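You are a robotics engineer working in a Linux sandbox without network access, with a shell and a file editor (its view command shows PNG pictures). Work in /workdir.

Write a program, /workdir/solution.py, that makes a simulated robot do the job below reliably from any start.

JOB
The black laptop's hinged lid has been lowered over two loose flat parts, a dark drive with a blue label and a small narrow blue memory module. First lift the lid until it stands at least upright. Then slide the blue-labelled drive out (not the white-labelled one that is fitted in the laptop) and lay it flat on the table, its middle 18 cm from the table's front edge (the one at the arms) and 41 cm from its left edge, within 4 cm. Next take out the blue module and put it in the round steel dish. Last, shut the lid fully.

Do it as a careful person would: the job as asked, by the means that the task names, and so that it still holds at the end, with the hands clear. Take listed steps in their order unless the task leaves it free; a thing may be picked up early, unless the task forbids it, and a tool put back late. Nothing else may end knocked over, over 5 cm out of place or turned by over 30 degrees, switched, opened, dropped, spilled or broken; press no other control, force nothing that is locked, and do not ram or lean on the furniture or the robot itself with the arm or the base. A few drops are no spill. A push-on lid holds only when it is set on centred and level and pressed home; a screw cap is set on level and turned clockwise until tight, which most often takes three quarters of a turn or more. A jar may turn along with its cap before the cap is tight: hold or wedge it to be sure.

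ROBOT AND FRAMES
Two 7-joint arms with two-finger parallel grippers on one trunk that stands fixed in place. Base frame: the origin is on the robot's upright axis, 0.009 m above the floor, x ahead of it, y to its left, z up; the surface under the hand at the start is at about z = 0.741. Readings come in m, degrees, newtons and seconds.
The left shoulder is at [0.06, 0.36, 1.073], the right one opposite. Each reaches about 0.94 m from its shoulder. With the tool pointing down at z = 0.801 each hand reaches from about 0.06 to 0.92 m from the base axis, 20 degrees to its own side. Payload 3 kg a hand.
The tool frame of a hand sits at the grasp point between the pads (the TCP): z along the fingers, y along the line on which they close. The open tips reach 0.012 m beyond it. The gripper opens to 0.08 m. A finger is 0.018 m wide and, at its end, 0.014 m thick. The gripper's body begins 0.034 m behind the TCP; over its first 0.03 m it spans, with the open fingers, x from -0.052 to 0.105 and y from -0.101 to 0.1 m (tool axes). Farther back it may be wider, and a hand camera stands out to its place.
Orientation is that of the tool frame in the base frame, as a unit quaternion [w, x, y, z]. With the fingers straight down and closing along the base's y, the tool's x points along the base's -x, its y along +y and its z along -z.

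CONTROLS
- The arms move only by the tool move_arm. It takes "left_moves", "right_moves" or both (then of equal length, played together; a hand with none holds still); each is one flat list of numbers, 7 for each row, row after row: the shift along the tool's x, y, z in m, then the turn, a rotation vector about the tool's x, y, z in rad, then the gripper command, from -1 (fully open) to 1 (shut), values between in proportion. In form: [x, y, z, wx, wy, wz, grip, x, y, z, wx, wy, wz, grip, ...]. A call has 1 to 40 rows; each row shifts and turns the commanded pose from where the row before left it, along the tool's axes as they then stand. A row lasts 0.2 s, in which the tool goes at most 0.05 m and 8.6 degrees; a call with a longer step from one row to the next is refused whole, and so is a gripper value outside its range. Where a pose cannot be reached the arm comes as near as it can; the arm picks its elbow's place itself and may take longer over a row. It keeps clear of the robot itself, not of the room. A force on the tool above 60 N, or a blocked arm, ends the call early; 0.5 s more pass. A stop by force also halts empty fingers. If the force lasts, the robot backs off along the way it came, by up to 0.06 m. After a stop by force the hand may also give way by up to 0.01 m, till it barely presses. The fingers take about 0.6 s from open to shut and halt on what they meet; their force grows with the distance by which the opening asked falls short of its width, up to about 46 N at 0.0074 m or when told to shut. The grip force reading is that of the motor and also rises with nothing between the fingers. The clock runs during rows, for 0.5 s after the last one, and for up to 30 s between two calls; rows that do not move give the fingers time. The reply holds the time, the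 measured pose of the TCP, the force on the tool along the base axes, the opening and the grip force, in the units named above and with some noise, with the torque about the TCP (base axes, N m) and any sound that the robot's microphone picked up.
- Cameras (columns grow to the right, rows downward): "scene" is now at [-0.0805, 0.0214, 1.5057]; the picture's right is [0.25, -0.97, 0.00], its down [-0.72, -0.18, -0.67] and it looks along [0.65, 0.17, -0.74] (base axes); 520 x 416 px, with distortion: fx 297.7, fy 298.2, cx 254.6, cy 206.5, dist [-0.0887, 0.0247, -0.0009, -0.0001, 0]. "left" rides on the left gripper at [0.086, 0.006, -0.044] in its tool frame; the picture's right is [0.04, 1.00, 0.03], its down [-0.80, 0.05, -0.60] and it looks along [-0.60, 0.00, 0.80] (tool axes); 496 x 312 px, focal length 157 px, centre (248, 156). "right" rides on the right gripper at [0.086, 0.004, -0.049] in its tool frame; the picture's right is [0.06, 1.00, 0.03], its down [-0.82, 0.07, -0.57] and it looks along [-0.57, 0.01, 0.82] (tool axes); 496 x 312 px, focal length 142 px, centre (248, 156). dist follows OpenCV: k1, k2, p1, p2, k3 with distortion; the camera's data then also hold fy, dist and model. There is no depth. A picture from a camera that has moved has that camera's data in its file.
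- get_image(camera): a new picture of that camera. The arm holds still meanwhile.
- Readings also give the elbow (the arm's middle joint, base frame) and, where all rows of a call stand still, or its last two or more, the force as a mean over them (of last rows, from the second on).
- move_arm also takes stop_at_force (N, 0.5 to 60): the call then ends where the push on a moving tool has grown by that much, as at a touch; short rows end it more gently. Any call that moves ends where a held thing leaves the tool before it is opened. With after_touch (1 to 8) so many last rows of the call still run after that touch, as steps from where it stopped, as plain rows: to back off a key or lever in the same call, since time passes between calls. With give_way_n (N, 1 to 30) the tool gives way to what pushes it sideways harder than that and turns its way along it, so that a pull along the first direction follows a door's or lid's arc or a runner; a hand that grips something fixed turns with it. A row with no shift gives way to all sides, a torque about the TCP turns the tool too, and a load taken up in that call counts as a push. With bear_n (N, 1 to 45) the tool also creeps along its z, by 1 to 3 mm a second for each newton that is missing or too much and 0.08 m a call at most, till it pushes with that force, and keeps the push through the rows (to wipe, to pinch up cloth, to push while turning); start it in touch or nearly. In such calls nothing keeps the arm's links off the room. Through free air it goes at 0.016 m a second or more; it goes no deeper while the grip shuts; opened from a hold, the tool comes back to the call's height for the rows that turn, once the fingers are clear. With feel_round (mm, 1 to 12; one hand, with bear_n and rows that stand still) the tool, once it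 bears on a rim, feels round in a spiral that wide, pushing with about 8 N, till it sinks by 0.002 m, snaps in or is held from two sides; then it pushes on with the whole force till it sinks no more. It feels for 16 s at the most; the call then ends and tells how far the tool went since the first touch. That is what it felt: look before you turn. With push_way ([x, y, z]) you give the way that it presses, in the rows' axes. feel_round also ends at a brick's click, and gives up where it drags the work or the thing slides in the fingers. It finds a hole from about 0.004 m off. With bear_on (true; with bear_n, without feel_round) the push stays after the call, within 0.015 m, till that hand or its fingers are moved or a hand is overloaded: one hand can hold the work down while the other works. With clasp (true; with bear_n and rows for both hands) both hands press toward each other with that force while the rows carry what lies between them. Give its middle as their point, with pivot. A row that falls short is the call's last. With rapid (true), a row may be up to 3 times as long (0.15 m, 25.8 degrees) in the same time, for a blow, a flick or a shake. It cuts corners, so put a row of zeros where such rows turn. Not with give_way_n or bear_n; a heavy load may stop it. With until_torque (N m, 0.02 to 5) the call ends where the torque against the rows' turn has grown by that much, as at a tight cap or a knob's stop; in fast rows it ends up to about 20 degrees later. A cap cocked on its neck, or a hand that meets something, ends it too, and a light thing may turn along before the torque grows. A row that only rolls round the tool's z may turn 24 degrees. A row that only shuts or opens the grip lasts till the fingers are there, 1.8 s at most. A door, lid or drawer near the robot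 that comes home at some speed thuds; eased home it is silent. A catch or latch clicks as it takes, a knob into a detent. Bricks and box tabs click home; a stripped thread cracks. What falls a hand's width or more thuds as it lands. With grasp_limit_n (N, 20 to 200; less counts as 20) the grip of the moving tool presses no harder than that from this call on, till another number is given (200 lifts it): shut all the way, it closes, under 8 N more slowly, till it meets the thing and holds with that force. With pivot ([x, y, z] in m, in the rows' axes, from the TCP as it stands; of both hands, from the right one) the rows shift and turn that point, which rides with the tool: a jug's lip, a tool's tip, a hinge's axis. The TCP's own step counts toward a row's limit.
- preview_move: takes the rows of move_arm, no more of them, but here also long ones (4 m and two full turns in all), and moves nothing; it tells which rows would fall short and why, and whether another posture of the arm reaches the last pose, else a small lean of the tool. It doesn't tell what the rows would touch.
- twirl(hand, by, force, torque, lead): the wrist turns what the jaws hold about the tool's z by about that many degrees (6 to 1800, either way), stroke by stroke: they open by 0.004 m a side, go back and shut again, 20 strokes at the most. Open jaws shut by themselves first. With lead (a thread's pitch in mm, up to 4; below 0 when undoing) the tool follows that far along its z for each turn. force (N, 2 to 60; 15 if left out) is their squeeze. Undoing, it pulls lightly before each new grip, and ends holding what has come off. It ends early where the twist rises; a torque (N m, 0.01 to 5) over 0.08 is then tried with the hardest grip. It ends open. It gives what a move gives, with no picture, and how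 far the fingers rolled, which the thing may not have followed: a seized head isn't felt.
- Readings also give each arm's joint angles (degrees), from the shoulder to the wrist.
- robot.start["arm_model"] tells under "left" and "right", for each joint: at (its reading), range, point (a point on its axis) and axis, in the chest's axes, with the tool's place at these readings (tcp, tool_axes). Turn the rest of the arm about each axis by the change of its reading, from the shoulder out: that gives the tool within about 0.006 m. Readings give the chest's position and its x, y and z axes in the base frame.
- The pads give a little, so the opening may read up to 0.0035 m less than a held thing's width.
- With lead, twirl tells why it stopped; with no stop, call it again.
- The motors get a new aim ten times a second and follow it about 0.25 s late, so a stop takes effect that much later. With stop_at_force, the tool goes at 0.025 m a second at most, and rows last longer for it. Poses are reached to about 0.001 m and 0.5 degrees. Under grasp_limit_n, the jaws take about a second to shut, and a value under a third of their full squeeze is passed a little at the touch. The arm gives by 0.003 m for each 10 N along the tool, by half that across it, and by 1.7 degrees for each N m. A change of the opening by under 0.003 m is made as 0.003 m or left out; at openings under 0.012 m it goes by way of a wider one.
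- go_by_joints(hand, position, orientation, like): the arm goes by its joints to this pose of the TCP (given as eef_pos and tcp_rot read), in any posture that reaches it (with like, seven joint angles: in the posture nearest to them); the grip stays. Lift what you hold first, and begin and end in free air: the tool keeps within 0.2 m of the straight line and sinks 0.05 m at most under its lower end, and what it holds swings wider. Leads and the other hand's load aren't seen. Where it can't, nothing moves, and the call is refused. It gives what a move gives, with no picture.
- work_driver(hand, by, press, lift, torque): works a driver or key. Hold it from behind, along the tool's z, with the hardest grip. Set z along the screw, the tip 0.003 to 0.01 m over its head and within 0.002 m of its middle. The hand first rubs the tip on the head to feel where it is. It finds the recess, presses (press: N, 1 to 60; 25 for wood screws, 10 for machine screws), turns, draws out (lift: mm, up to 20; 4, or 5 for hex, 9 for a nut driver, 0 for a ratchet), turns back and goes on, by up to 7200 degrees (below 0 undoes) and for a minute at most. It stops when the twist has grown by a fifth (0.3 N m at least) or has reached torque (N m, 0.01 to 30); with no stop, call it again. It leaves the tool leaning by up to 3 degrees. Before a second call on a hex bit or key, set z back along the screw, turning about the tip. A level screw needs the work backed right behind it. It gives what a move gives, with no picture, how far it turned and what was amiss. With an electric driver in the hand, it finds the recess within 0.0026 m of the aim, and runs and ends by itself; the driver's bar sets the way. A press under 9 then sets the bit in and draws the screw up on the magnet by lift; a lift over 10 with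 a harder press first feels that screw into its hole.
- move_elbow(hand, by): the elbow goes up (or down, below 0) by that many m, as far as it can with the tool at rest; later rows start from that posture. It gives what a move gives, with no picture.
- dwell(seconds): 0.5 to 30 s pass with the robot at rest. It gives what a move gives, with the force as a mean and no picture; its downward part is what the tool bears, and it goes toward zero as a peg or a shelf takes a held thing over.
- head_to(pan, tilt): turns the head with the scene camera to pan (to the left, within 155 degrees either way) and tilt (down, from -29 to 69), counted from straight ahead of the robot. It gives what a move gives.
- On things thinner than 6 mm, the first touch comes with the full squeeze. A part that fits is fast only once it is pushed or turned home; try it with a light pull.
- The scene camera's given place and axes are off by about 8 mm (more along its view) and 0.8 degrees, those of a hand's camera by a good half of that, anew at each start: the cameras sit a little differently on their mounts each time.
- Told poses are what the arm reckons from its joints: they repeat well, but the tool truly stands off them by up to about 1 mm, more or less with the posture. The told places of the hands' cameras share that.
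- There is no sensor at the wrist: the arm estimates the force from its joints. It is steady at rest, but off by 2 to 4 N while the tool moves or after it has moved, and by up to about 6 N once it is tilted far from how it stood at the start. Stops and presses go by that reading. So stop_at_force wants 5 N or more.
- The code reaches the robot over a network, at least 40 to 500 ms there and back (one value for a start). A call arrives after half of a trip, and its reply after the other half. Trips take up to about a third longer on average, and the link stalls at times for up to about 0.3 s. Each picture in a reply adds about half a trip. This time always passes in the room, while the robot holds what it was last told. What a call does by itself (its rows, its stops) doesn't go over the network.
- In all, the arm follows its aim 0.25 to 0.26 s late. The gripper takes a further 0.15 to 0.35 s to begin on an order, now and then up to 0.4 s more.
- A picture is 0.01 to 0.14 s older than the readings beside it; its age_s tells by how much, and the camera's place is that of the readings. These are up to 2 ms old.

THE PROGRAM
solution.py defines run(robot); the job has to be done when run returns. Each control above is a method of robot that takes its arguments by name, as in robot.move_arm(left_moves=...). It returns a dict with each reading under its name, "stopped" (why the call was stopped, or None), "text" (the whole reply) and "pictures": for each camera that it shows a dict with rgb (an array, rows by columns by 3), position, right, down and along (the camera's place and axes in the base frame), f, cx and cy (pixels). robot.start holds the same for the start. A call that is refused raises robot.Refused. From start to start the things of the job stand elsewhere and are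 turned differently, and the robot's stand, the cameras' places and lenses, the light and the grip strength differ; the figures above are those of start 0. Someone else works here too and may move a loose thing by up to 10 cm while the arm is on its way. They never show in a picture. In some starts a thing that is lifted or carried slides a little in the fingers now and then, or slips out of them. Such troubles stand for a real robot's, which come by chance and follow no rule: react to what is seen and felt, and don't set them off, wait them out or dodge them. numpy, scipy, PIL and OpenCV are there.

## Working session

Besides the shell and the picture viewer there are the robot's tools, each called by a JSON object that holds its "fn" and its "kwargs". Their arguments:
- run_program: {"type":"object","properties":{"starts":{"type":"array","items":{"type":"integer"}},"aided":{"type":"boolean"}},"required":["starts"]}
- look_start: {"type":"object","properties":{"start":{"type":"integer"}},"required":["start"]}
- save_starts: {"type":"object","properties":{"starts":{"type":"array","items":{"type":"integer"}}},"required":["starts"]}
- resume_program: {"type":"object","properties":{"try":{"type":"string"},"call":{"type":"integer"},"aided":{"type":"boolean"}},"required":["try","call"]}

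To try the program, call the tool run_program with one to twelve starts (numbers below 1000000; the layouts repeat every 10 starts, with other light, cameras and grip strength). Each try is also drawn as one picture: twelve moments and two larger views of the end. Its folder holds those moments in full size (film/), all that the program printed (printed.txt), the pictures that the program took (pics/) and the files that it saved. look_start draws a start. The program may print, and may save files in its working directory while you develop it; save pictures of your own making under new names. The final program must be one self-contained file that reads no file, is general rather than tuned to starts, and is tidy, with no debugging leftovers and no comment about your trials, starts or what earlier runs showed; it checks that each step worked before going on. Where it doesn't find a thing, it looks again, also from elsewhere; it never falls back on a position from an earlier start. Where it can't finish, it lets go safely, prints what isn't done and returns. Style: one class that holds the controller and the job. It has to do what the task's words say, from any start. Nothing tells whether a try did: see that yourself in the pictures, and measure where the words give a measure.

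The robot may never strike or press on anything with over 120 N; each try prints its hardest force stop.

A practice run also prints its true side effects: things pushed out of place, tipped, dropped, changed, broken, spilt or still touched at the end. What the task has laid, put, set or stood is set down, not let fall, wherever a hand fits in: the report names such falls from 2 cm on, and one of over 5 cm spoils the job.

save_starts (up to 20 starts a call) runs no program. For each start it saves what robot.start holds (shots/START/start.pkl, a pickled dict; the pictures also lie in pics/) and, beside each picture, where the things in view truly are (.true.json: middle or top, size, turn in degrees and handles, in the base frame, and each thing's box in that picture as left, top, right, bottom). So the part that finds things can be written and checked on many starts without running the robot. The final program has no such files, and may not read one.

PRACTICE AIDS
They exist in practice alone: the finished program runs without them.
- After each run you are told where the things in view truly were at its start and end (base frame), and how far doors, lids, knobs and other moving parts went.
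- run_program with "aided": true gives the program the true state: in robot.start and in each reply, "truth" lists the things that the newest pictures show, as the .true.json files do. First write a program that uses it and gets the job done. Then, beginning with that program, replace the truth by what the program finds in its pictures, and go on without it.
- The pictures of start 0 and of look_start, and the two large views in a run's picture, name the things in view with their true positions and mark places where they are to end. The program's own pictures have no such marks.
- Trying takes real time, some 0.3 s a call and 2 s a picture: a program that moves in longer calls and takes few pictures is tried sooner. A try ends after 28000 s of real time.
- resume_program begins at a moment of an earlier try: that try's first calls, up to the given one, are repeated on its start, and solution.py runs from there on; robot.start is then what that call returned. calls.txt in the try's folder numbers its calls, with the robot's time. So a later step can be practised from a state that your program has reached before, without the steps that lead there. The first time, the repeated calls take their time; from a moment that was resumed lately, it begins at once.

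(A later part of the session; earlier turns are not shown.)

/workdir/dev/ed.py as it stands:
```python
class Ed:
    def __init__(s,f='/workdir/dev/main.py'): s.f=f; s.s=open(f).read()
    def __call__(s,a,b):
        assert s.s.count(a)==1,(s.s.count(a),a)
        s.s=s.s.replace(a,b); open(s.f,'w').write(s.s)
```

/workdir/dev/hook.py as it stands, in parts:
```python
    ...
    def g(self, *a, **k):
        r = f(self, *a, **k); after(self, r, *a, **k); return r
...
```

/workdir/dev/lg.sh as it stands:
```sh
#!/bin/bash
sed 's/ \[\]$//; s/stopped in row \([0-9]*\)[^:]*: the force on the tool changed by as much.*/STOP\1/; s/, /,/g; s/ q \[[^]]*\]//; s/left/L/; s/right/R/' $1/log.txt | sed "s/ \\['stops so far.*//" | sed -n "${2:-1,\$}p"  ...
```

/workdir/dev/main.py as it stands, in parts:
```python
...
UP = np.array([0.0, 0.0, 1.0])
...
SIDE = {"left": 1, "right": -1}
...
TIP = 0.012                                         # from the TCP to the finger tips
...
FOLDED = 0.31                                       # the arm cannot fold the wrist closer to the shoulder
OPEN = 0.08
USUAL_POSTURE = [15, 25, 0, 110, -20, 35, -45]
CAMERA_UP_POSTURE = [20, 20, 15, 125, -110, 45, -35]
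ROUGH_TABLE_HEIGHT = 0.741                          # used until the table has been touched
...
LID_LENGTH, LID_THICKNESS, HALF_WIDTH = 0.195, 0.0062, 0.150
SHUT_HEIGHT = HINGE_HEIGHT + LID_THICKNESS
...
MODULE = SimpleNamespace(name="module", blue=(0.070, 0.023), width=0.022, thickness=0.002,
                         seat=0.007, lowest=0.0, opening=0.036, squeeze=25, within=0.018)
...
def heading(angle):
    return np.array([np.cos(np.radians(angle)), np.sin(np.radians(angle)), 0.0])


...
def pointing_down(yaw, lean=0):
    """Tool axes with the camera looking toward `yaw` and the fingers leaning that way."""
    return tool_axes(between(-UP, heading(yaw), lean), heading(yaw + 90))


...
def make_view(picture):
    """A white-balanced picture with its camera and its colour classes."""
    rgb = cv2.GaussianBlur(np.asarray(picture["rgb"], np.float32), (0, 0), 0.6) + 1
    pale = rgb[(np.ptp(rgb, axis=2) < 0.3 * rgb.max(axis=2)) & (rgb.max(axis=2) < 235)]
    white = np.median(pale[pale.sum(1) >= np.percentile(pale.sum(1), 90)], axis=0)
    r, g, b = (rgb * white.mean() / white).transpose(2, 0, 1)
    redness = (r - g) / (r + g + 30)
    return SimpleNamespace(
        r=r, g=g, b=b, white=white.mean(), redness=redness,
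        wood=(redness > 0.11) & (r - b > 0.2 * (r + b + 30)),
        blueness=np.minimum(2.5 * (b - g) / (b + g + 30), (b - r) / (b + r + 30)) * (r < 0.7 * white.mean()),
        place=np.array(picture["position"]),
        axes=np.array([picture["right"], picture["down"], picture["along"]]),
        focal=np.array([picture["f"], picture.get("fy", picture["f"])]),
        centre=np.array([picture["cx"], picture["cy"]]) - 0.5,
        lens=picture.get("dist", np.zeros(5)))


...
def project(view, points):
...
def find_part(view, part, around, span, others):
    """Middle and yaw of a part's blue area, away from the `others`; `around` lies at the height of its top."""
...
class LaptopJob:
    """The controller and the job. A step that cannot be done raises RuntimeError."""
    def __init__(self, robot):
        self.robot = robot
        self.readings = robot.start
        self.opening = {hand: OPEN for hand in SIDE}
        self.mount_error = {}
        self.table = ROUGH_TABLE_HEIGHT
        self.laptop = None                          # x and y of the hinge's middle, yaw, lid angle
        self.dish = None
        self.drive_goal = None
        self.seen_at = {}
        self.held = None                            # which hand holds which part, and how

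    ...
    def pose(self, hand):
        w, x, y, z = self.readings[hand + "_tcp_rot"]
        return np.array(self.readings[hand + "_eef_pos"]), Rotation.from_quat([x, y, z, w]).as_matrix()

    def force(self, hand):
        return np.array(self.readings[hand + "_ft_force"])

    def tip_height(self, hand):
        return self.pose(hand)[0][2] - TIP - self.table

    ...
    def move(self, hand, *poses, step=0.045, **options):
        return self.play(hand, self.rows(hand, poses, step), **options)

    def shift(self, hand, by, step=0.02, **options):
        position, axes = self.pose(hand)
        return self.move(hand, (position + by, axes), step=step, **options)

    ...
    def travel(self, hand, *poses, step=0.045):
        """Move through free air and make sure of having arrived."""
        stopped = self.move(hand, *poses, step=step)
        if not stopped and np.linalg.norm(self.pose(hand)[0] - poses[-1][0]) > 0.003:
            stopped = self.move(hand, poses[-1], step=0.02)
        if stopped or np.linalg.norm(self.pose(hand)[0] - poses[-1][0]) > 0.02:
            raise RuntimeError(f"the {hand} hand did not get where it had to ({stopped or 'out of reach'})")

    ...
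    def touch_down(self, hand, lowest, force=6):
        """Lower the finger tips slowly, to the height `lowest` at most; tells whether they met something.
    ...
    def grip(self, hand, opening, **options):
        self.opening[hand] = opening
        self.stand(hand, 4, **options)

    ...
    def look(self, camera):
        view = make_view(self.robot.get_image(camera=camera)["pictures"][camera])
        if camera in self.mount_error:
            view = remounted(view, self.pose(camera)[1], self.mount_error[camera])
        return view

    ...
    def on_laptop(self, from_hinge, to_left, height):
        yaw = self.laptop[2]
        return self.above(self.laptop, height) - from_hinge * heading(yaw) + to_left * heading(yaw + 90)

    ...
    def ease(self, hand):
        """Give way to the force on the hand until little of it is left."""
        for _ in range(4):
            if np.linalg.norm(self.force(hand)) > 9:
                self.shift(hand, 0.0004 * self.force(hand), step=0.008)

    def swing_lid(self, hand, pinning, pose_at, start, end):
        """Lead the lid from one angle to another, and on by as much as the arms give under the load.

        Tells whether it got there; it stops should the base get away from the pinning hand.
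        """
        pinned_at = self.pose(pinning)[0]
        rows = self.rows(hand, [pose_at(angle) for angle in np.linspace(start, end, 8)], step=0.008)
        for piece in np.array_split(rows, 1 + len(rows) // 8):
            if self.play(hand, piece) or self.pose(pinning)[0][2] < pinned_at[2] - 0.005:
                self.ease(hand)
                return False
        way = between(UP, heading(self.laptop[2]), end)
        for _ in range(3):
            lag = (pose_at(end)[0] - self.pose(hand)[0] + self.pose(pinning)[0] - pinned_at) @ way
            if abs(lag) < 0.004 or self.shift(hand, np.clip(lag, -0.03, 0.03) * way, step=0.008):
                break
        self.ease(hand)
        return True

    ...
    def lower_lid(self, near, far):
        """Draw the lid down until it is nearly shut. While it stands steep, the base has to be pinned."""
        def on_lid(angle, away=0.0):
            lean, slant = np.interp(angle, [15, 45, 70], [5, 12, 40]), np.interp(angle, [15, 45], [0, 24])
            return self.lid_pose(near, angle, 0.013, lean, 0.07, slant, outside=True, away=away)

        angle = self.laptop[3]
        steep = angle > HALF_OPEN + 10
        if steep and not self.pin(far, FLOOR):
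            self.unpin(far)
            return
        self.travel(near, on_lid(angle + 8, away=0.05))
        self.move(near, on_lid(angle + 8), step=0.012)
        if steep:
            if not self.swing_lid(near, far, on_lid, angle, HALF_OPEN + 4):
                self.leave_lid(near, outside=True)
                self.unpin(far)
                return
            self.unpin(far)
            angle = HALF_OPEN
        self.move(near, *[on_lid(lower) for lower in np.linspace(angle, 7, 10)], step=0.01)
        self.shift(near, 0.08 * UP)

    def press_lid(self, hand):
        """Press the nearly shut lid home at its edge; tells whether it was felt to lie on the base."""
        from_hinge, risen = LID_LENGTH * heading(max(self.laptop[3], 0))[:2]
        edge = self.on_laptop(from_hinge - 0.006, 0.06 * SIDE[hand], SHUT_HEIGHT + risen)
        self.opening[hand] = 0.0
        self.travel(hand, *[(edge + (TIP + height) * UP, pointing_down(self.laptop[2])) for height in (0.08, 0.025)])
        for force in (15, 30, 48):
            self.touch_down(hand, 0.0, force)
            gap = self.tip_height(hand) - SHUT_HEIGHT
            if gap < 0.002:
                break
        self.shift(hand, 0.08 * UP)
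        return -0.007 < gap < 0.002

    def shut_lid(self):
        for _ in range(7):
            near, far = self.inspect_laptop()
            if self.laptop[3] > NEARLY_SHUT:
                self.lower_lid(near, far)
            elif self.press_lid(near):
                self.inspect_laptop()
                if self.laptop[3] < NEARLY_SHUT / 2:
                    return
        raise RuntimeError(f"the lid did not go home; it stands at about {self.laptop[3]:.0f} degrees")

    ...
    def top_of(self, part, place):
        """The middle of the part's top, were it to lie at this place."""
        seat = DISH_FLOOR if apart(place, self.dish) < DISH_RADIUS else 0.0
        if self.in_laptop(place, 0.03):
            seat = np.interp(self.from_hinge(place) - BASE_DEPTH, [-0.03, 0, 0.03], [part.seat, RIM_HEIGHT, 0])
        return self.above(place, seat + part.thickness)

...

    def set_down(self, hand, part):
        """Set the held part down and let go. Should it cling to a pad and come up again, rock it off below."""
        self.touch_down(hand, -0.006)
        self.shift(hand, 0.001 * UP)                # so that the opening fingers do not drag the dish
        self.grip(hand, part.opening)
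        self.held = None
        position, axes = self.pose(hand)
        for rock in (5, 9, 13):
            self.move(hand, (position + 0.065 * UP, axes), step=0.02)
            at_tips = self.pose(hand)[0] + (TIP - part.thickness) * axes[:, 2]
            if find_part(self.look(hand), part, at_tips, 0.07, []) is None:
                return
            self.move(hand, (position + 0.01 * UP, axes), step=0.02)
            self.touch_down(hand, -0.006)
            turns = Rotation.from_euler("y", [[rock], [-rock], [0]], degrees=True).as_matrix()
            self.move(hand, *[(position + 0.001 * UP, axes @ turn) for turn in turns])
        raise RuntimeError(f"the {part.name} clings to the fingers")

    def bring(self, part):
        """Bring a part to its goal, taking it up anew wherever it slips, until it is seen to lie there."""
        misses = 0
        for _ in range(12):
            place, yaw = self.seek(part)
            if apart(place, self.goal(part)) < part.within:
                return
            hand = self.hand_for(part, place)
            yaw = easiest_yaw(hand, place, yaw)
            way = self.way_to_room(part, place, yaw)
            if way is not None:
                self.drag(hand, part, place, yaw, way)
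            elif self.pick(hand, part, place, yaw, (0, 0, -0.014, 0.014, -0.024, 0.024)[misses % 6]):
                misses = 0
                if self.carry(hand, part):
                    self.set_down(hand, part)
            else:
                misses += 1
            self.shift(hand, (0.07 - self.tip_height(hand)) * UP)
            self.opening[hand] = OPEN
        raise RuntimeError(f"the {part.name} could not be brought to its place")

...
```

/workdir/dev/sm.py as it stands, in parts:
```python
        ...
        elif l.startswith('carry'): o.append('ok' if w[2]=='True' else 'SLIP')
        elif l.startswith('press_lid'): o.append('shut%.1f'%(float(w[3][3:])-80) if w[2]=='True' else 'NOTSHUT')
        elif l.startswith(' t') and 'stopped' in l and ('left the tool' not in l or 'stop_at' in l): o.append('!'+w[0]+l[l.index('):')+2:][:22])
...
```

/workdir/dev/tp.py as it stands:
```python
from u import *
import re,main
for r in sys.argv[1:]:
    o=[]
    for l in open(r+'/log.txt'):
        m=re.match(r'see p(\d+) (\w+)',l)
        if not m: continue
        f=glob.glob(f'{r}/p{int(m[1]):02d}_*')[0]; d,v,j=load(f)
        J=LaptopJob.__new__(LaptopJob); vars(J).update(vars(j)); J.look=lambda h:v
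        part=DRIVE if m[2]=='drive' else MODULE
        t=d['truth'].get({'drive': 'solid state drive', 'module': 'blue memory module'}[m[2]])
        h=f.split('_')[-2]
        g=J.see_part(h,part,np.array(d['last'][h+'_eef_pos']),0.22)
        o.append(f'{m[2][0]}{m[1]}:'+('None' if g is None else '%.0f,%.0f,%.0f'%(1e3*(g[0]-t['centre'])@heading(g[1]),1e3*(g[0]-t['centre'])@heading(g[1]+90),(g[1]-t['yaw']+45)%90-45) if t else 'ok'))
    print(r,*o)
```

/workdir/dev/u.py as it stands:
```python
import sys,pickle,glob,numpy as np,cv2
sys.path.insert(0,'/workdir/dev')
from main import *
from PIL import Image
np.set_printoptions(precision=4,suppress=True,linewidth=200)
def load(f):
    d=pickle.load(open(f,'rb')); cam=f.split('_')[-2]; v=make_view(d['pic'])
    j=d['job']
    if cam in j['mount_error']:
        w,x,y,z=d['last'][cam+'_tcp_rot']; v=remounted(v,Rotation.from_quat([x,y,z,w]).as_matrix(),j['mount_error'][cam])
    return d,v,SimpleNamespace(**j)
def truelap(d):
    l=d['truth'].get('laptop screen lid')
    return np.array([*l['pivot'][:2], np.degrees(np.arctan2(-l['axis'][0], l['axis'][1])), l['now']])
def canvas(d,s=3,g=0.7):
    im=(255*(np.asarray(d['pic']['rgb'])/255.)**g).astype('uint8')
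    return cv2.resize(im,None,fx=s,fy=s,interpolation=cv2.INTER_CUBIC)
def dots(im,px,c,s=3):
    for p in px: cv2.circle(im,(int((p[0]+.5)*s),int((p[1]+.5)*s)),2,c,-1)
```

{"fn": "run_program", "kwargs": {"starts": [33,39,40,42,50,52,59], "aided": true}}

```text
start 33: the program ran to its end; ended at 278 s after 148 calls; force stops 0; side effects: none; picture: runs/019_start33/film.png
truly, at the start (base frame, m): laptop screen lid middle [0.778, 0.003, 0.794], turned to 15.0 degrees (shut 0.0, open 130.0); solid state drive middle [0.714, -0.069, 0.762], turned 38.0 degrees; table front strip top [0.4, -0.374, 0.748], turned -93.0 degrees; steel screw dish middle [0.456, 0.103, 0.759], turned -63.0 degrees; tweezer leaf middle [0.626, -0.222, 0.753], turned to -0.0 degrees (shut 0.0, open 3.0); steel tweezers middle [0.626, -0.217, 0.749], turned 88.0 degrees; yellow-capped precision screwdriver middle [0.72, -0.291, 0.753], turned 27.0 degrees; long black and orange screwdriver middle [0.813, -0.192, 0.756], turned -1.0 degrees; thick black screwdriver middle [0.807, -0.209, 0.758], turned 3.0 degrees; right laptop speaker middle [0.674, -0.029, 0.755], turned -106.0 degrees; slim pink screwdriver middle [0.767, -0.24, 0.752], turned -178.0 degrees
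truly, at the end (base frame, m): laptop screen lid middle [0.763, 0.009, 0.769], turned to -0.0 degrees (shut 0.0, open 130.0); solid state drive middle [0.473, -0.077, 0.751], turned 104.0 degrees; table front strip top [0.4, -0.374, 0.748], turned -93.0 degrees; blue memory module middle [0.454, 0.102, 0.753], turned -177.0 degrees; steel screw dish middle [0.457, 0.102, 0.759], turned -62.0 degrees; old laptop keyboard middle [0.609, -0.575, 0.751], turned -147.0 degrees; tweezer leaf middle [0.626, -0.222, 0.753], turned to -0.0 degrees (shut 0.0, open 3.0); steel tweezers middle [0.626, -0.217, 0.749], turned 88.0 degrees; laptop top case middle [0.613, -0.581, 0.752], turned -147.0 degrees; silver foil tape middle [0.609, -0.614, 0.754], turned to -0.0 degrees (shut 0.0, open 150.0); clear purple screwdriver middle [0.68, 0.202, 0.753], turned 19.0 degrees; yellow-capped precision screwdriver middle [0.72, -0.291, 0.753], turned 27.0 degrees
truly, parts that move: laptop screen lid turns from 0 (shut) to 130 (open) degrees: 15 at the start, -0 to 97.7 on the way, -0 at the end; tweezer leaf turns from 0 (shut) to 3 (open) degrees: -0 at the start, -0 to -0 on the way, -0 at the end; silver foil tape turns from 0 (shut) to 150 (open) degrees: -0 at the start, -0 to -0 on the way, -0 at the end
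Done: the drive lies on the table, the module is in the dish and the lid is shut.

start 39: the program ran to its end; ended at 206 s after 113 calls; force stops 0; side effects: none; picture: runs/019_start39/film.png
truly, at the start (base frame, m): laptop screen lid middle [0.799, -0.05, 0.788], turned to 15.0 degrees (shut 0.0, open 130.0); solid state drive middle [0.774, -0.126, 0.757], turned -129.0 degrees; table front strip top [0.403, -0.416, 0.743], turned -97.0 degrees; steel screw dish middle [0.502, 0.139, 0.754], turned 114.0 degrees; clear purple screwdriver middle [0.67, 0.14, 0.748], turned 37.0 degrees; tweezer leaf middle [0.665, -0.311, 0.748], turned to -0.0 degrees (shut 0.0, open 3.0); steel tweezers middle [0.669, -0.308, 0.743], turned 40.0 degrees; right laptop speaker middle [0.719, -0.124, 0.749], turned -81.0 degrees
truly, at the end (base frame, m): laptop screen lid middle [0.912, -0.032, 0.855], turned to 100.0 degrees (shut 0.0, open 130.0); solid state drive middle [0.495, -0.126, 0.746], turned -96.0 degrees; table front strip top [0.403, -0.416, 0.743], turned -97.0 degrees; blue memory module middle [0.502, 0.139, 0.748], turned 138.0 degrees; steel screw dish middle [0.502, 0.139, 0.754], turned 114.0 degrees; tweezer leaf middle [0.665, -0.311, 0.748], turned to -0.0 degrees (shut 0.0, open 3.0); keyboard ribbon end middle [0.667, -0.552, 0.764], turned to -0.0 degrees (shut 0.0, open 80.0); keyboard ribbon fold middle [0.656, -0.563, 0.759], turned to -1.6 degrees (shut 0.0, open 80.0); old laptop keyboard middle [0.599, -0.621, 0.746], turned -53.0 degrees; laptop top case middle [0.604, -0.616, 0.747], turned -53.0 degrees; silver foil tape middle [0.637, -0.618, 0.749], turned to -0.0 degrees (shut 0.0, open 150.0)
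truly, parts that move: laptop screen lid turns from 0 (shut) to 130 (open) degrees: 15 at the start, 14.4 to 100 on the way, 100 at the end; tweezer leaf turns from 0 (shut) to 3 (open) degrees: -0 at the start, -0 to -0 on the way, -0 at the end; keyboard ribbon end turns from 0 (shut) to 80 (open) degrees: -0 at the start, -0 to -0 on the way, -0 at the end; keyboard ribbon fold turns from 0 (shut) to 80 (open) degrees: -1.6 at the start, -1.6 to -1.6 on the way, -1.6 at the end; silver foil tape turns from 0 (shut) to 150 (open) degrees: -0 at the start, -0 to -0 on the way, -0 at the end
Stopped: the module clings to the fingers. Not done: put the module in the dish; shut the lid; check that both parts still lie in their places; draw the hands back.

start 40: the program ran to its end; ended at 265 s after 131 calls; force stops 0; side effects: none; picture: runs/019_start40/film.png
truly, at the start (base frame, m): laptop screen lid middle [0.736, 0.161, 0.787], turned to 15.0 degrees (shut 0.0, open 130.0); solid state drive middle [0.745, 0.078, 0.755], turned 166.0 degrees; table front strip top [0.43, -0.286, 0.741], turned -83.0 degrees; steel screw dish middle [0.31, 0.231, 0.752], turned -64.0 degrees; clear purple screwdriver middle [0.658, 0.37, 0.746], turned 61.0 degrees; green socket board middle [0.694, 0.295, 0.75], turned -58.0 degrees; tweezer leaf middle [0.63, -0.122, 0.746], turned to -0.0 degrees (shut 0.0, open 3.0); steel tweezers middle [0.633, -0.118, 0.742], turned 52.0 degrees; yellow-capped precision screwdriver middle [0.709, -0.161, 0.746], turned 30.0 degrees; left laptop speaker middle [0.633, 0.168, 0.748], turned -58.0 degrees
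truly, at the end (base frame, m): laptop screen lid middle [0.732, 0.159, 0.762], turned to -0.0 degrees (shut 0.0, open 130.0); solid state drive middle [0.446, 0.017, 0.744], turned -90.0 degrees; table front strip top [0.43, -0.286, 0.741], turned -83.0 degrees; blue memory module middle [0.31, 0.233, 0.746], turned 161.0 degrees; steel screw dish middle [0.311, 0.231, 0.752], turned -63.0 degrees; clear purple screwdriver middle [0.658, 0.37, 0.746], turned 61.0 degrees; old laptop keyboard middle [0.675, -0.446, 0.744], turned -29.0 degrees; laptop top case middle [0.677, -0.439, 0.745], turned -29.0 degrees; keyboard ribbon fold middle [0.703, -0.369, 0.757], turned to -1.6 degrees (shut 0.0, open 80.0); green socket board middle [0.693, 0.295, 0.75], turned -58.0 degrees; left laptop speaker middle [0.632, 0.168, 0.748], turned -58.0 degrees
truly, parts that move: laptop screen lid turns from 0 (shut) to 130 (open) degrees: 15 at the start, -0 to 100.5 on the way, -0 at the end; tweezer leaf turns from 0 (shut) to 3 (open) degrees: -0 at the start, -0 to -0 on the way, -0 at the end; keyboard ribbon fold turns from 0 (shut) to 80 (open) degrees: -1.6 at the start, -1.6 to -1.6 on the way, -1.6 at the end; keyboard ribbon end turns from 0 (shut) to 80 (open) degrees: -0 at the start, -0 to -0 on the way, -0 at the end; silver foil tape turns from 0 (shut) to 150 (open) degrees: -0 at the start, -0 to -0 on the way, -0 at the end; keyboard ribbon root turns from 0 (shut) to 80 (open) degrees: -1.8 at the start, -1.8 to -1.8 on the way, -1.8 at the end
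Done: the drive lies on the table, the module is in the dish and the lid is shut.

start 42: the program ran to its end; ended at 314 s after 148 calls; force stops 0; side effects: none; picture: runs/019_start42/film.png
truly, at the start (base frame, m): laptop screen lid middle [0.789, -0.01, 0.795], turned to 15.0 degrees (shut 0.0, open 130.0); solid state drive middle [0.769, -0.082, 0.762], turned 87.0 degrees; table front strip top [0.388, -0.373, 0.749], turned -97.0 degrees; steel screw dish middle [0.501, 0.232, 0.76], turned -104.0 degrees; tweezer leaf middle [0.622, -0.33, 0.754], turned to -0.0 degrees (shut 0.0, open 3.0); clear purple screwdriver middle [0.771, 0.209, 0.754], turned -9.0 degrees; steel tweezers middle [0.623, -0.324, 0.75], turned 81.0 degrees
truly, at the end (base frame, m): laptop screen lid middle [0.786, -0.014, 0.77], turned to -0.0 degrees (shut 0.0, open 130.0); solid state drive middle [0.481, -0.082, 0.753], turned 89.0 degrees; table front strip top [0.388, -0.373, 0.749], turned -97.0 degrees; blue memory module middle [0.497, 0.233, 0.754], turned 129.0 degrees; steel screw dish middle [0.501, 0.232, 0.76], turned -104.0 degrees; tweezer leaf middle [0.622, -0.33, 0.754], turned to -0.0 degrees (shut 0.0, open 3.0); steel tweezers middle [0.623, -0.324, 0.75], turned 81.0 degrees; old laptop keyboard middle [0.573, -0.588, 0.752], turned -94.0 degrees; laptop top case middle [0.58, -0.588, 0.753], turned -94.0 degrees; silver foil tape middle [0.604, -0.612, 0.755], turned to -0.0 degrees (shut 0.0, open 150.0); keyboard ribbon fold middle [0.655, -0.582, 0.765], turned to -1.6 degrees (shut 0.0, open 80.0); keyboard ribbon end middle [0.67, -0.581, 0.771], turned to -0.0 degrees (shut 0.0, open 80.0)
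truly, parts that move: laptop screen lid turns from 0 (shut) to 130 (open) degrees: 15 at the start, -0 to 97.8 on the way, -0 at the end; tweezer leaf turns from 0 (shut) to 3 (open) degrees: -0 at the start, -0 to -0 on the way, -0 at the end; silver foil tape turns from 0 (shut) to 150 (open) degrees: -0 at the start, -0 to -0 on the way, -0 at the end; keyboard ribbon fold turns from 0 (shut) to 80 (open) degrees: -1.6 at the start, -1.6 to -1.6 on the way, -1.6 at the end; keyboard ribbon end turns from 0 (shut) to 80 (open) degrees: -0 at the start, -0 to -0 on the way, -0 at the end
Done: the drive lies on the table, the module is in the dish and the lid is shut.

start 50: the program ran to its end; ended at 303 s after 132 calls; force stops 0; side effects: none; picture: runs/019_start50/film.png
truly, at the start (base frame, m): laptop screen lid middle [0.736, 0.162, 0.787], turned to 15.0 degrees (shut 0.0, open 130.0); solid state drive middle [0.745, 0.078, 0.755], turned 166.0 degrees; table front strip top [0.43, -0.286, 0.741], turned -83.0 degrees; steel screw dish middle [0.31, 0.231, 0.752], turned -64.0 degrees; yellow-capped precision screwdriver middle [0.709, -0.161, 0.746], turned 30.0 degrees; tweezer leaf middle [0.63, -0.122, 0.746], turned to -0.0 degrees (shut 0.0, open 3.0); slim pink screwdriver middle [0.732, -0.105, 0.745], turned -164.0 degrees; steel tweezers middle [0.633, -0.117, 0.742], turned 52.0 degrees; thick black screwdriver middle [0.804, -0.055, 0.751], turned 13.0 degrees; long black and orange screwdriver middle [0.806, -0.038, 0.749], turned 9.0 degrees; right laptop speaker middle [0.69, 0.063, 0.748], turned -58.0 degrees; hard drive middle [0.759, 0.076, 0.747], turned -58.0 degrees; keyboard ribbon end middle [0.708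, -0.355, 0.763], turned to -0.0 degrees (shut 0.0, open 80.0); crumpled tissue middle [0.915, -0.066, 0.747]; keyboard ribbon fold middle [0.703, -0.369, 0.757], turned to -1.6 degrees (shut 0.0, open 80.0); clear scrap bag middle [0.936, -0.117, 0.748]
truly, at the end (base frame, m): laptop screen lid middle [0.733, 0.16, 0.762], turned to -0.0 degrees (shut 0.0, open 130.0); solid state drive middle [0.448, 0.018, 0.744], turned -89.0 degrees; table front strip top [0.43, -0.286, 0.741], turned -83.0 degrees; blue memory module middle [0.317, 0.228, 0.746], turned 164.0 degrees; steel screw dish middle [0.31, 0.231, 0.752], turned -64.0 degrees; clear purple screwdriver middle [0.658, 0.37, 0.746], turned 61.0 degrees; old laptop keyboard middle [0.675, -0.446, 0.744], turned -29.0 degrees; laptop top case middle [0.677, -0.439, 0.745], turned -29.0 degrees; keyboard ribbon fold middle [0.703, -0.369, 0.757], turned to -1.6 degrees (shut 0.0, open 80.0); keyboard ribbon end middle [0.708, -0.355, 0.763], turned to -0.0 degrees (shut 0.0, open 80.0)
truly, parts that move: laptop screen lid turns from 0 (shut) to 130 (open) degrees: 15 at the start, -0 to 100.8 on the way, -0 at the end; tweezer leaf turns from 0 (shut) to 3 (open) degrees: -0 at the start, -0 to -0 on the way, -0 at the end; keyboard ribbon end turns from 0 (shut) to 80 (open) degrees: -0 at the start, -0 to -0 on the way, -0 at the end; keyboard ribbon fold turns from 0 (shut) to 80 (open) degrees: -1.6 at the start, -1.6 to -1.6 on the way, -1.6 at the end; silver foil tape turns from 0 (shut) to 150 (open) degrees: -0 at the start, -0 to -0 on the way, -0 at the end
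Done: the drive lies on the table, the module is in the dish and the lid is shut.

start 52: the program ran to its end; ended at 279 s after 143 calls; force stops 0; side effects: none; picture: runs/019_start52/film.png
truly, at the start (base frame, m): laptop screen lid middle [0.789, -0.01, 0.795], turned to 15.0 degrees (shut 0.0, open 130.0); solid state drive middle [0.769, -0.082, 0.762], turned 87.0 degrees; table front strip top [0.388, -0.373, 0.749], turned -97.0 degrees; steel screw dish middle [0.501, 0.231, 0.76], turned -104.0 degrees; clear purple screwdriver middle [0.771, 0.209, 0.754], turned -9.0 degrees; tweezer leaf middle [0.622, -0.33, 0.754], turned to -0.0 degrees (shut 0.0, open 3.0)
truly, at the end (base frame, m): laptop screen lid middle [0.78, -0.008, 0.77], turned to -0.0 degrees (shut 0.0, open 130.0); solid state drive middle [0.478, -0.082, 0.753], turned 88.0 degrees; table front strip top [0.388, -0.373, 0.749], turned -97.0 degrees; blue memory module middle [0.499, 0.232, 0.754], turned 130.0 degrees; steel screw dish middle [0.501, 0.231, 0.76], turned -104.0 degrees; tweezer leaf middle [0.622, -0.33, 0.754], turned to -0.0 degrees (shut 0.0, open 3.0); steel tweezers middle [0.623, -0.325, 0.75], turned 81.0 degrees; old laptop keyboard middle [0.573, -0.588, 0.752], turned -94.0 degrees; laptop top case middle [0.58, -0.588, 0.753], turned -94.0 degrees; silver foil tape middle [0.604, -0.612, 0.755], turned to -0.0 degrees (shut 0.0, open 150.0); keyboard ribbon fold middle [0.655, -0.582, 0.765], turned to -1.6 degrees (shut 0.0, open 80.0); keyboard ribbon end middle [0.67, -0.581, 0.771], turned to -0.0 degrees (shut 0.0, open 80.0)
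truly, parts that move: laptop screen lid turns from 0 (shut) to 130 (open) degrees: 15 at the start, -0 to 101.6 on the way, -0 at the end; tweezer leaf turns from 0 (shut) to 3 (open) degrees: -0 at the start, -0 to -0 on the way, -0 at the end; silver foil tape turns from 0 (shut) to 150 (open) degrees: -0 at the start, -0 to -0 on the way, -0 at the end; keyboard ribbon fold turns from 0 (shut) to 80 (open) degrees: -1.6 at the start, -1.6 to -1.6 on the way, -1.6 at the end; keyboard ribbon end turns from 0 (shut) to 80 (open) degrees: -0 at the start, -0 to -0 on the way, -0 at the end
Done: the drive lies on the table, the module is in the dish and the lid is shut.

start 59: the program ran to its end; ended at 333 s after 171 calls; force stops 0; side effects: none; picture: runs/019_start59/film.png
truly, at the start (base frame, m): laptop screen lid middle [0.799, -0.05, 0.788], turned to 15.0 degrees (shut 0.0, open 130.0); solid state drive middle [0.774, -0.126, 0.757], turned -129.0 degrees; table front strip top [0.403, -0.416, 0.743], turned -97.0 degrees; steel screw dish middle [0.502, 0.139, 0.754], turned 114.0 degrees; clear purple screwdriver middle [0.67, 0.14, 0.748], turned 37.0 degrees
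truly, at the end (base frame, m): laptop screen lid middle [0.786, -0.05, 0.763], turned to -0.0 degrees (shut 0.0, open 130.0); solid state drive middle [0.49, -0.127, 0.746], turned -95.0 degrees; table front strip top [0.403, -0.416, 0.743], turned -97.0 degrees; blue memory module middle [0.499, 0.141, 0.748], turned 135.0 degrees; steel screw dish middle [0.502, 0.139, 0.754], turned 114.0 degrees; tweezer leaf middle [0.665, -0.311, 0.748], turned to -0.0 degrees (shut 0.0, open 3.0); keyboard ribbon end middle [0.667, -0.552, 0.764], turned to -0.0 degrees (shut 0.0, open 80.0); keyboard ribbon fold middle [0.656, -0.563, 0.759], turned to -1.6 degrees (shut 0.0, open 80.0); old laptop keyboard middle [0.599, -0.621, 0.746], turned -53.0 degrees; laptop top case middle [0.604, -0.616, 0.747], turned -53.0 degrees; silver foil tape middle [0.637, -0.618, 0.749], turned to -0.0 degrees (shut 0.0, open 150.0)
truly, parts that move: laptop screen lid turns from 0 (shut) to 130 (open) degrees: 15 at the start, -0 to 99.8 on the way, -0 at the end; tweezer leaf turns from 0 (shut) to 3 (open) degrees: -0 at the start, -0 to -0 on the way, -0 at the end; keyboard ribbon fold turns from 0 (shut) to 80 (open) degrees: -1.6 at the start, -1.6 to -1.6 on the way, -1.6 at the end; silver foil tape turns from 0 (shut) to 150 (open) degrees: -0 at the start, -0 to -0 on the way, -0 at the end; keyboard ribbon end turns from 0 (shut) to 80 (open) degrees: -0 at the start, -0 to -0 on the way, -0 at the end
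Done: the drive lies on the table, the module is in the dish and the lid is shut.
```

```bash
cd /workdir && python dev/sm.py runs/019_*
```

```text
33: Ir15 pin12.7 sw7N sw9N Ir97 pkr11.8 ok lean5 pkl9.2 ok Ir97 pin5.9 sw4N Ir16 shut-1.1 Ir-0
39: Il15 pin11.8 sw2N sw7N Il100 pkr11.5 ok lean5 pkl8.3 ok
40: Il14 pin12.0 sw6N sw6N Il100 pkl11.3 ok pkl8.7 ok Il99 pin5.1 sw4N Il6 shut24.2 Il-2
42: Il16 pin11.9 sw4N sw4N Ir98 pkr11.8 ok pkl8.5 ok Ir98 pin6.0 sw2N Ir17 shut0.2 Ir1
50: Il14 pin12.6 sw5N sw2N Il100 pkl11.0 ok pkl7.7 ok Il100 pin5.4 sw2N Il7 shut23.2 Il-2(e[-1.1, 3.3, 0.3, -2.2] p21)
52: Ir13(e[-3.9, 0.3, 0.2, -2.3] p4) pin12.1 sw3N sw4N Il100 pkr11.6 ok pkl7.9 ok Il100 pin5.6 sw6N Il9 shut22.9 Il-2
59: Il15 pin12.1 sw7N sw2N Il99 pkr10.7 SLIP pkr11.6 ok lean5 pkl8.9 SLIP pkl11.0 ok Il99 pin5.6 sw8N Il13(sh0.67 p23) shut0.5 Il-1
```

```bash
cd /workdir && for s in 33 59 40; do dev/lg.sh runs/019_start$s '1,$' 200 | sed 's/  */ /g' | grep -B11 '^press_lid' | cut -c1-150; done; cd dev; python - <<'E'
from u import *
f=sorted(glob.glob('../runs/019_start39/p*_x.pkl'))[-3]; h='left'
d,v,j=load(f); J=LaptopJob.__new__(LaptopJob); vars(J).update(vars(j)); J.readings=d['last']
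p,R=J.pose(h); a=p+(TIP-.002)*R[:,2]; g=find_part(v,MODULE,a,0.07,[]); print(f,a,g,R.T@(g[0]-p))
im=canvas(d,2,.8); dots(im,project(v,np.array([g[0]+s*.035*heading(g[1])+t*.011*heading(g[1]+90) for s in(-1,1) for t in(-1,1)])),(255,0,0),2); Image.fromarray(im).save('m.png')
E
```

```text
 t222.2 r p[ 0.6332 -0.0243 0.8264] tip66.1 F[-23.0,-2.2,50.9] w0.0779 
 t224.3 r p[ 0.6425 -0.0318 0.8803] tip120.0 F[0.5,-1.1,1.0] w0.0797 
 t226.2 r p[ 0.6309 -0.2371 1.018 ] tip257.7 F[0.8,-0.3,2.1] w0.0797 
inspect p19 R [ 0.848 -0.0263 -19.4571 16.2854] err [-1. -1.3 -0.1 -0.1] share 0.85
 t231.0 r p[ 0.6563 -0.021 0.8632] tip102.9 F[0.1,-1.2,1.0] w0.0 
 t237.2 r p[ 0.6568 -0.0217 0.8388] tip78.5 F[1.4,-1.1,0.7] w0.0 stop_at_force TOUCH 
 t239.2 r p[ 0.6567 -0.0217 0.8387] tip78.4 F[1.2,-0.9,0.7] w0.0 stop_at_force TOUCH 
 t242.4 r p[ 0.6562 -0.0211 0.8379] tip77.6 F[0.2,-0.1,2.5] w0.0 stop_at_force TOUCH 
 t245.7 r p[ 0.6572 -0.0219 0.8378] tip77.5 F[1.1,-1.3,2.7] w0.0 stop_at_force TOUCH 
 t259.8 r p[ 0.6537 -0.0173 0.7839] tip23.6 F[-19.9,-8.7,54.3] w0.0 stop_at_force 
 t261.2 r p[ 0.6567 -0.0217 0.8392] tip78.9 F[1.0,-0.8,0.7] w0.0 
press_lid R True tip78.9 [1.0,-0.8,0.7] 0.0
 t271.4 r p[ 0.6178 -0.0769 0.8131] tip58.0 F[-0.4,0.8,1.5] w0.0156 
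 t273.3 r p[ 0.6337 -0.1957 0.9338] tip178.7 F[-0.2,1.3,0.1] w0.0156 
 t281.6 l p[ 0.6614 -0.0026 0.8103] tip55.2 F[-10.9,5.6,29.8] w0.079 
 t283.2 l p[ 0.6645 -0.0005 0.874 ] tip118.9 F[-0.1,0.9,-0.8] w0.0799 
 t285.3 l p[0.6754 0.2038 1.0135] tip258.4 F[-0.7,1.5,-1.1] w0.0799 
inspect p23 L [ 0.8781 -0.0298 11.8716 12.8215] err [-0.9 -0.8 -0.2 0.6] share 0.67
 t290.4 l p[ 0.6854 -0.0095 0.8465] tip91.4 F[-1.6,0.8,0.6] w0.0 
 t297.0 l p[ 0.686 -0.0089 0.82 ] tip64.9 F[-0.5,0.5,0.6] w0.0 stop_at_force TOUCH 
 t299.2 l p[ 0.686 -0.0089 0.8198] tip64.7 F[-0.9,1.1,1.2] w0.0 stop_at_force TOUCH 
 t311.5 l p[ 0.6831 -0.0114 0.779 ] tip23.9 F[-25.8,10.9,47.8] w0.0 stop_at_force 
 t313.0 l p[ 0.6859 -0.0089 0.8356] tip80.5 F[-0.6,0.3,-0.3] w0.0 
press_lid L True tip80.5 [-0.6,0.3,-0.3] 0.0
 t215.5 r p[0.6306 0.0934 0.7819] tip29.0 F[0.6,0.3,-0.4] w0.0162 
 t216.6 r p[0.5803 0.0622 0.8119] tip59.0 F[1.0,0.6,0.0] w0.0162 
 t218.9 r p[ 0.6434 -0.0384 0.9316] tip178.7 F[1.1,-0.9,1.1] w0.0162 
 t227.6 l p[0.5905 0.1496 0.7956] tip42.7 F[1.7,-3.2,2.3] w0.0799 
 t229.1 l p[0.5901 0.1497 0.8749] tip122.0 F[-0.3,-3.0,-3.2] w0.0799 
 t230.9 l p[0.52 0.3404 1.0116] tip258.7 F[-1.0,-3.0,-0.5] w0.0799 
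inspect p19 L [ 0.8123 0.214 32.1098 5.7546] err [-1.7 4. 0.2 -1. ] share 0.93
 t236.9 l p[0.621 0.1662 0.8206] tip67.7 F[-2.5,-0.9,0.4] w0.0 
 t247.5 l p[0.6203 0.1658 0.7773] tip24.4 F[-2.0,-0.9,1.6] w0.0 stop_at_force TOUCH 
 t249.4 l p[0.6202 0.1657 0.7773] tip24.4 F[-0.4,-1.7,-0.7] w0.0 stop_at_force TOUCH 
 t250.9 l p[0.6202 0.1651 0.8571] tip104.2 F[0.4,-2.4,-1.5] w0.0 
press_lid L True tip104.2 [0.4,-2.4,-1.5] 0.0
../runs/019_start39/p15_left_x.pkl [0.5002 0.1399 0.817 ] (array([0.4818, 0.1747, 0.817 ]), 170.13418579101562) [0.0368 0.0135 0.0067]
```

View /workdir/dev/m.png

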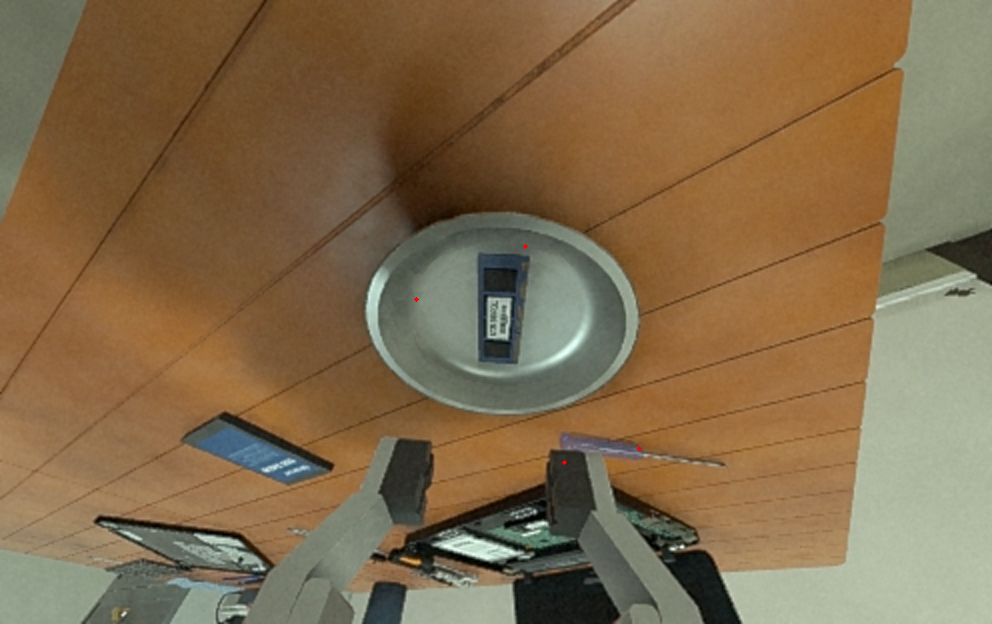

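```bash
cd /workdir && cat > /tmp/e.py <<'E'
import sys; sys.path.insert(0,'/workdir/dev')
from ed import Ed
e=Ed()
e('''    redness = (r - g) / (r + g + 30)
''','''    redness = (r - g) / (r + g + 30)
    glare_or_purple = (r > 0.7 * white.mean()) | (redness > 0.025)
''')
e('(b - r) / (b + r + 30)) * (r < 0.7 * white.mean()),','(b - r) / (b + r + 30)) * ~glare_or_purple,')
a=e.s.index('    def press_lid'); b=e.s.index('    def shut_lid')
e(e.s[a:b],'''    def press_lid(self, hand):
        """Press the nearly shut lid at its edge until it gives no more; tells whether it then lies on the base."""
        def over_edge(angle, height):
            from_hinge, risen, _ = LID_LENGTH * heading(angle)
            place = self.on_laptop(from_hinge - 0.006, 0.06 * SIDE[hand], SHUT_HEIGHT + risen + TIP + height)
            return place, pointing_down(self.laptop[2])

        self.opening[hand] = 0.0
        self.travel(hand, *[over_edge(max(self.laptop[3], 0), height) for height in (0.08, 0.025)])
        self.move(hand, over_edge(self.laptop[3], 0), over_edge(0, -0.002), step=0.004)
        for _ in range(10):
            before = self.tip_height(hand)
            if np.linalg.norm(self.force(hand)) > 50:
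                break
            self.shift(hand, -0.003 * UP)
            if before - 0.001 < self.tip_height(hand) < SHUT_HEIGHT + 0.003:
                break
        shut = -0.005 < self.tip_height(hand) - SHUT_HEIGHT < 0.003
        self.shift(hand, 0.09 * UP)
        return shut

''')
e('''        self.move(near, *[on_lid(lower) for lower in np.linspace(angle, 7, 10)], step=0.01)
        self.shift(near, 0.08 * UP)
''','''        self.shift(near, -GIVE * self.lid_force * UP, step=0.008)       # load the arm first, or it drags the base
        self.move(near, *[on_lid(lower) for lower in np.linspace(angle, 8, 10)], step=0.01)
        self.shift(near, 0.09 * UP)
''')
e('''                break
        self.ease(hand)
        return True''','''                break
        self.lid_force = np.linalg.norm(self.force(hand))
        self.ease(hand)
        return True''')
e('0.0004 * self.force(hand)','GIVE * self.force(hand)')
e('''OPEN = 0.08
''','''OPEN = 0.08
GIVE = 0.0004                                       # how far a finger gives way for each newton
''')
e('''        self.dish = None
''','''        self.lid_force = 0.0                        # what the hinge was last felt to need
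        self.dish = None
''')
a=e.s.index('    def set_down'); b=e.s.index('    def bring')
e(e.s[a:b],'''    def clings(self, hand, part, below):
        """Whether a part that was let go at `below` has come up again on one of the open fingers."""
        position, axes = self.pose(hand)
        view = self.look(hand)
        return (find_part(view, part, self.top_of(part, below), 0.07, []) is None
                and find_part(view, part, position + (TIP - part.thickness) * axes[:, 2], 0.07, []) is not None)

    def set_down(self, hand, part):
        """Set the held part down and let go. Should it cling to a pad, set it down again and rock it off."""
        self.touch_down(hand, -0.006)
        self.shift(hand, 0.001 * UP)                # so that the opening fingers do not drag the dish
        self.grip(hand, part.opening)
        self.held = None
        position, axes = self.pose(hand)
        for rock in (5, 9, 13):
            self.move(hand, (position + 0.065 * UP, axes), step=0.02)
            if not self.clings(hand, part, position):
                break
            self.move(hand, (position + 0.01 * UP, axes), step=0.02)
            self.touch_down(hand, -0.006)
            turns = Rotation.from_euler("y", [[rock], [-rock], [0]], degrees=True).as_matrix()
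            self.move(hand, *[(position + 0.001 * UP, axes @ turn) for turn in turns])

''')
E
python /tmp/e.py; sed -i "s/float(w\[3\]\[3:\])-80/float(w[3][3:])-90/" dev/sm.py
cd dev; ls -d ../runs/01[34679]_* | xargs -P 2 -n 3 python tp.py | sed 's/..\/runs\///; s/-0/0/g' | sort > /tmp/tp2.txt; python - <<'E'
import re
n=0
for l in open('/tmp/tp2.txt'):
    w=l.split(); o=[]
    for x in w[1:]:
        n+=1
        v=x.split(':')[1]
        if v=='None' or max(abs(float(k)) for k in v.split(','))>5: o.append(x.replace(':None',''))
    if o: print(w[0],*o)
print(n)
E
```

```text
013_start21 m18 m19 m20 m21 m22 m26 m27 m28 m29 m30
013_start24 m13:-2,-5,6 m17 m18 m19 m20 m28 m29 m30 m31
013_start26 m13:2,-2,6
014_start21 m17 m18 m19 m20 m21
014_start29 m15:4,-4,6
017_start34 m11:-1,-4,7
017_start36 m15 m16 m17 m18 m19 m20 m21 m22 m23 m24 m25 m26 m27 m28 m29 m30 m31
017_start39 d10 d11
019_start42 m16:6,0,5
324
```

```bash
cd /workdir && cat dev/main.py dev/hook.py > solution.py; python -c "import solution"; cp dev/main.py dev/main_v3.py
```

```text
(no output)
```

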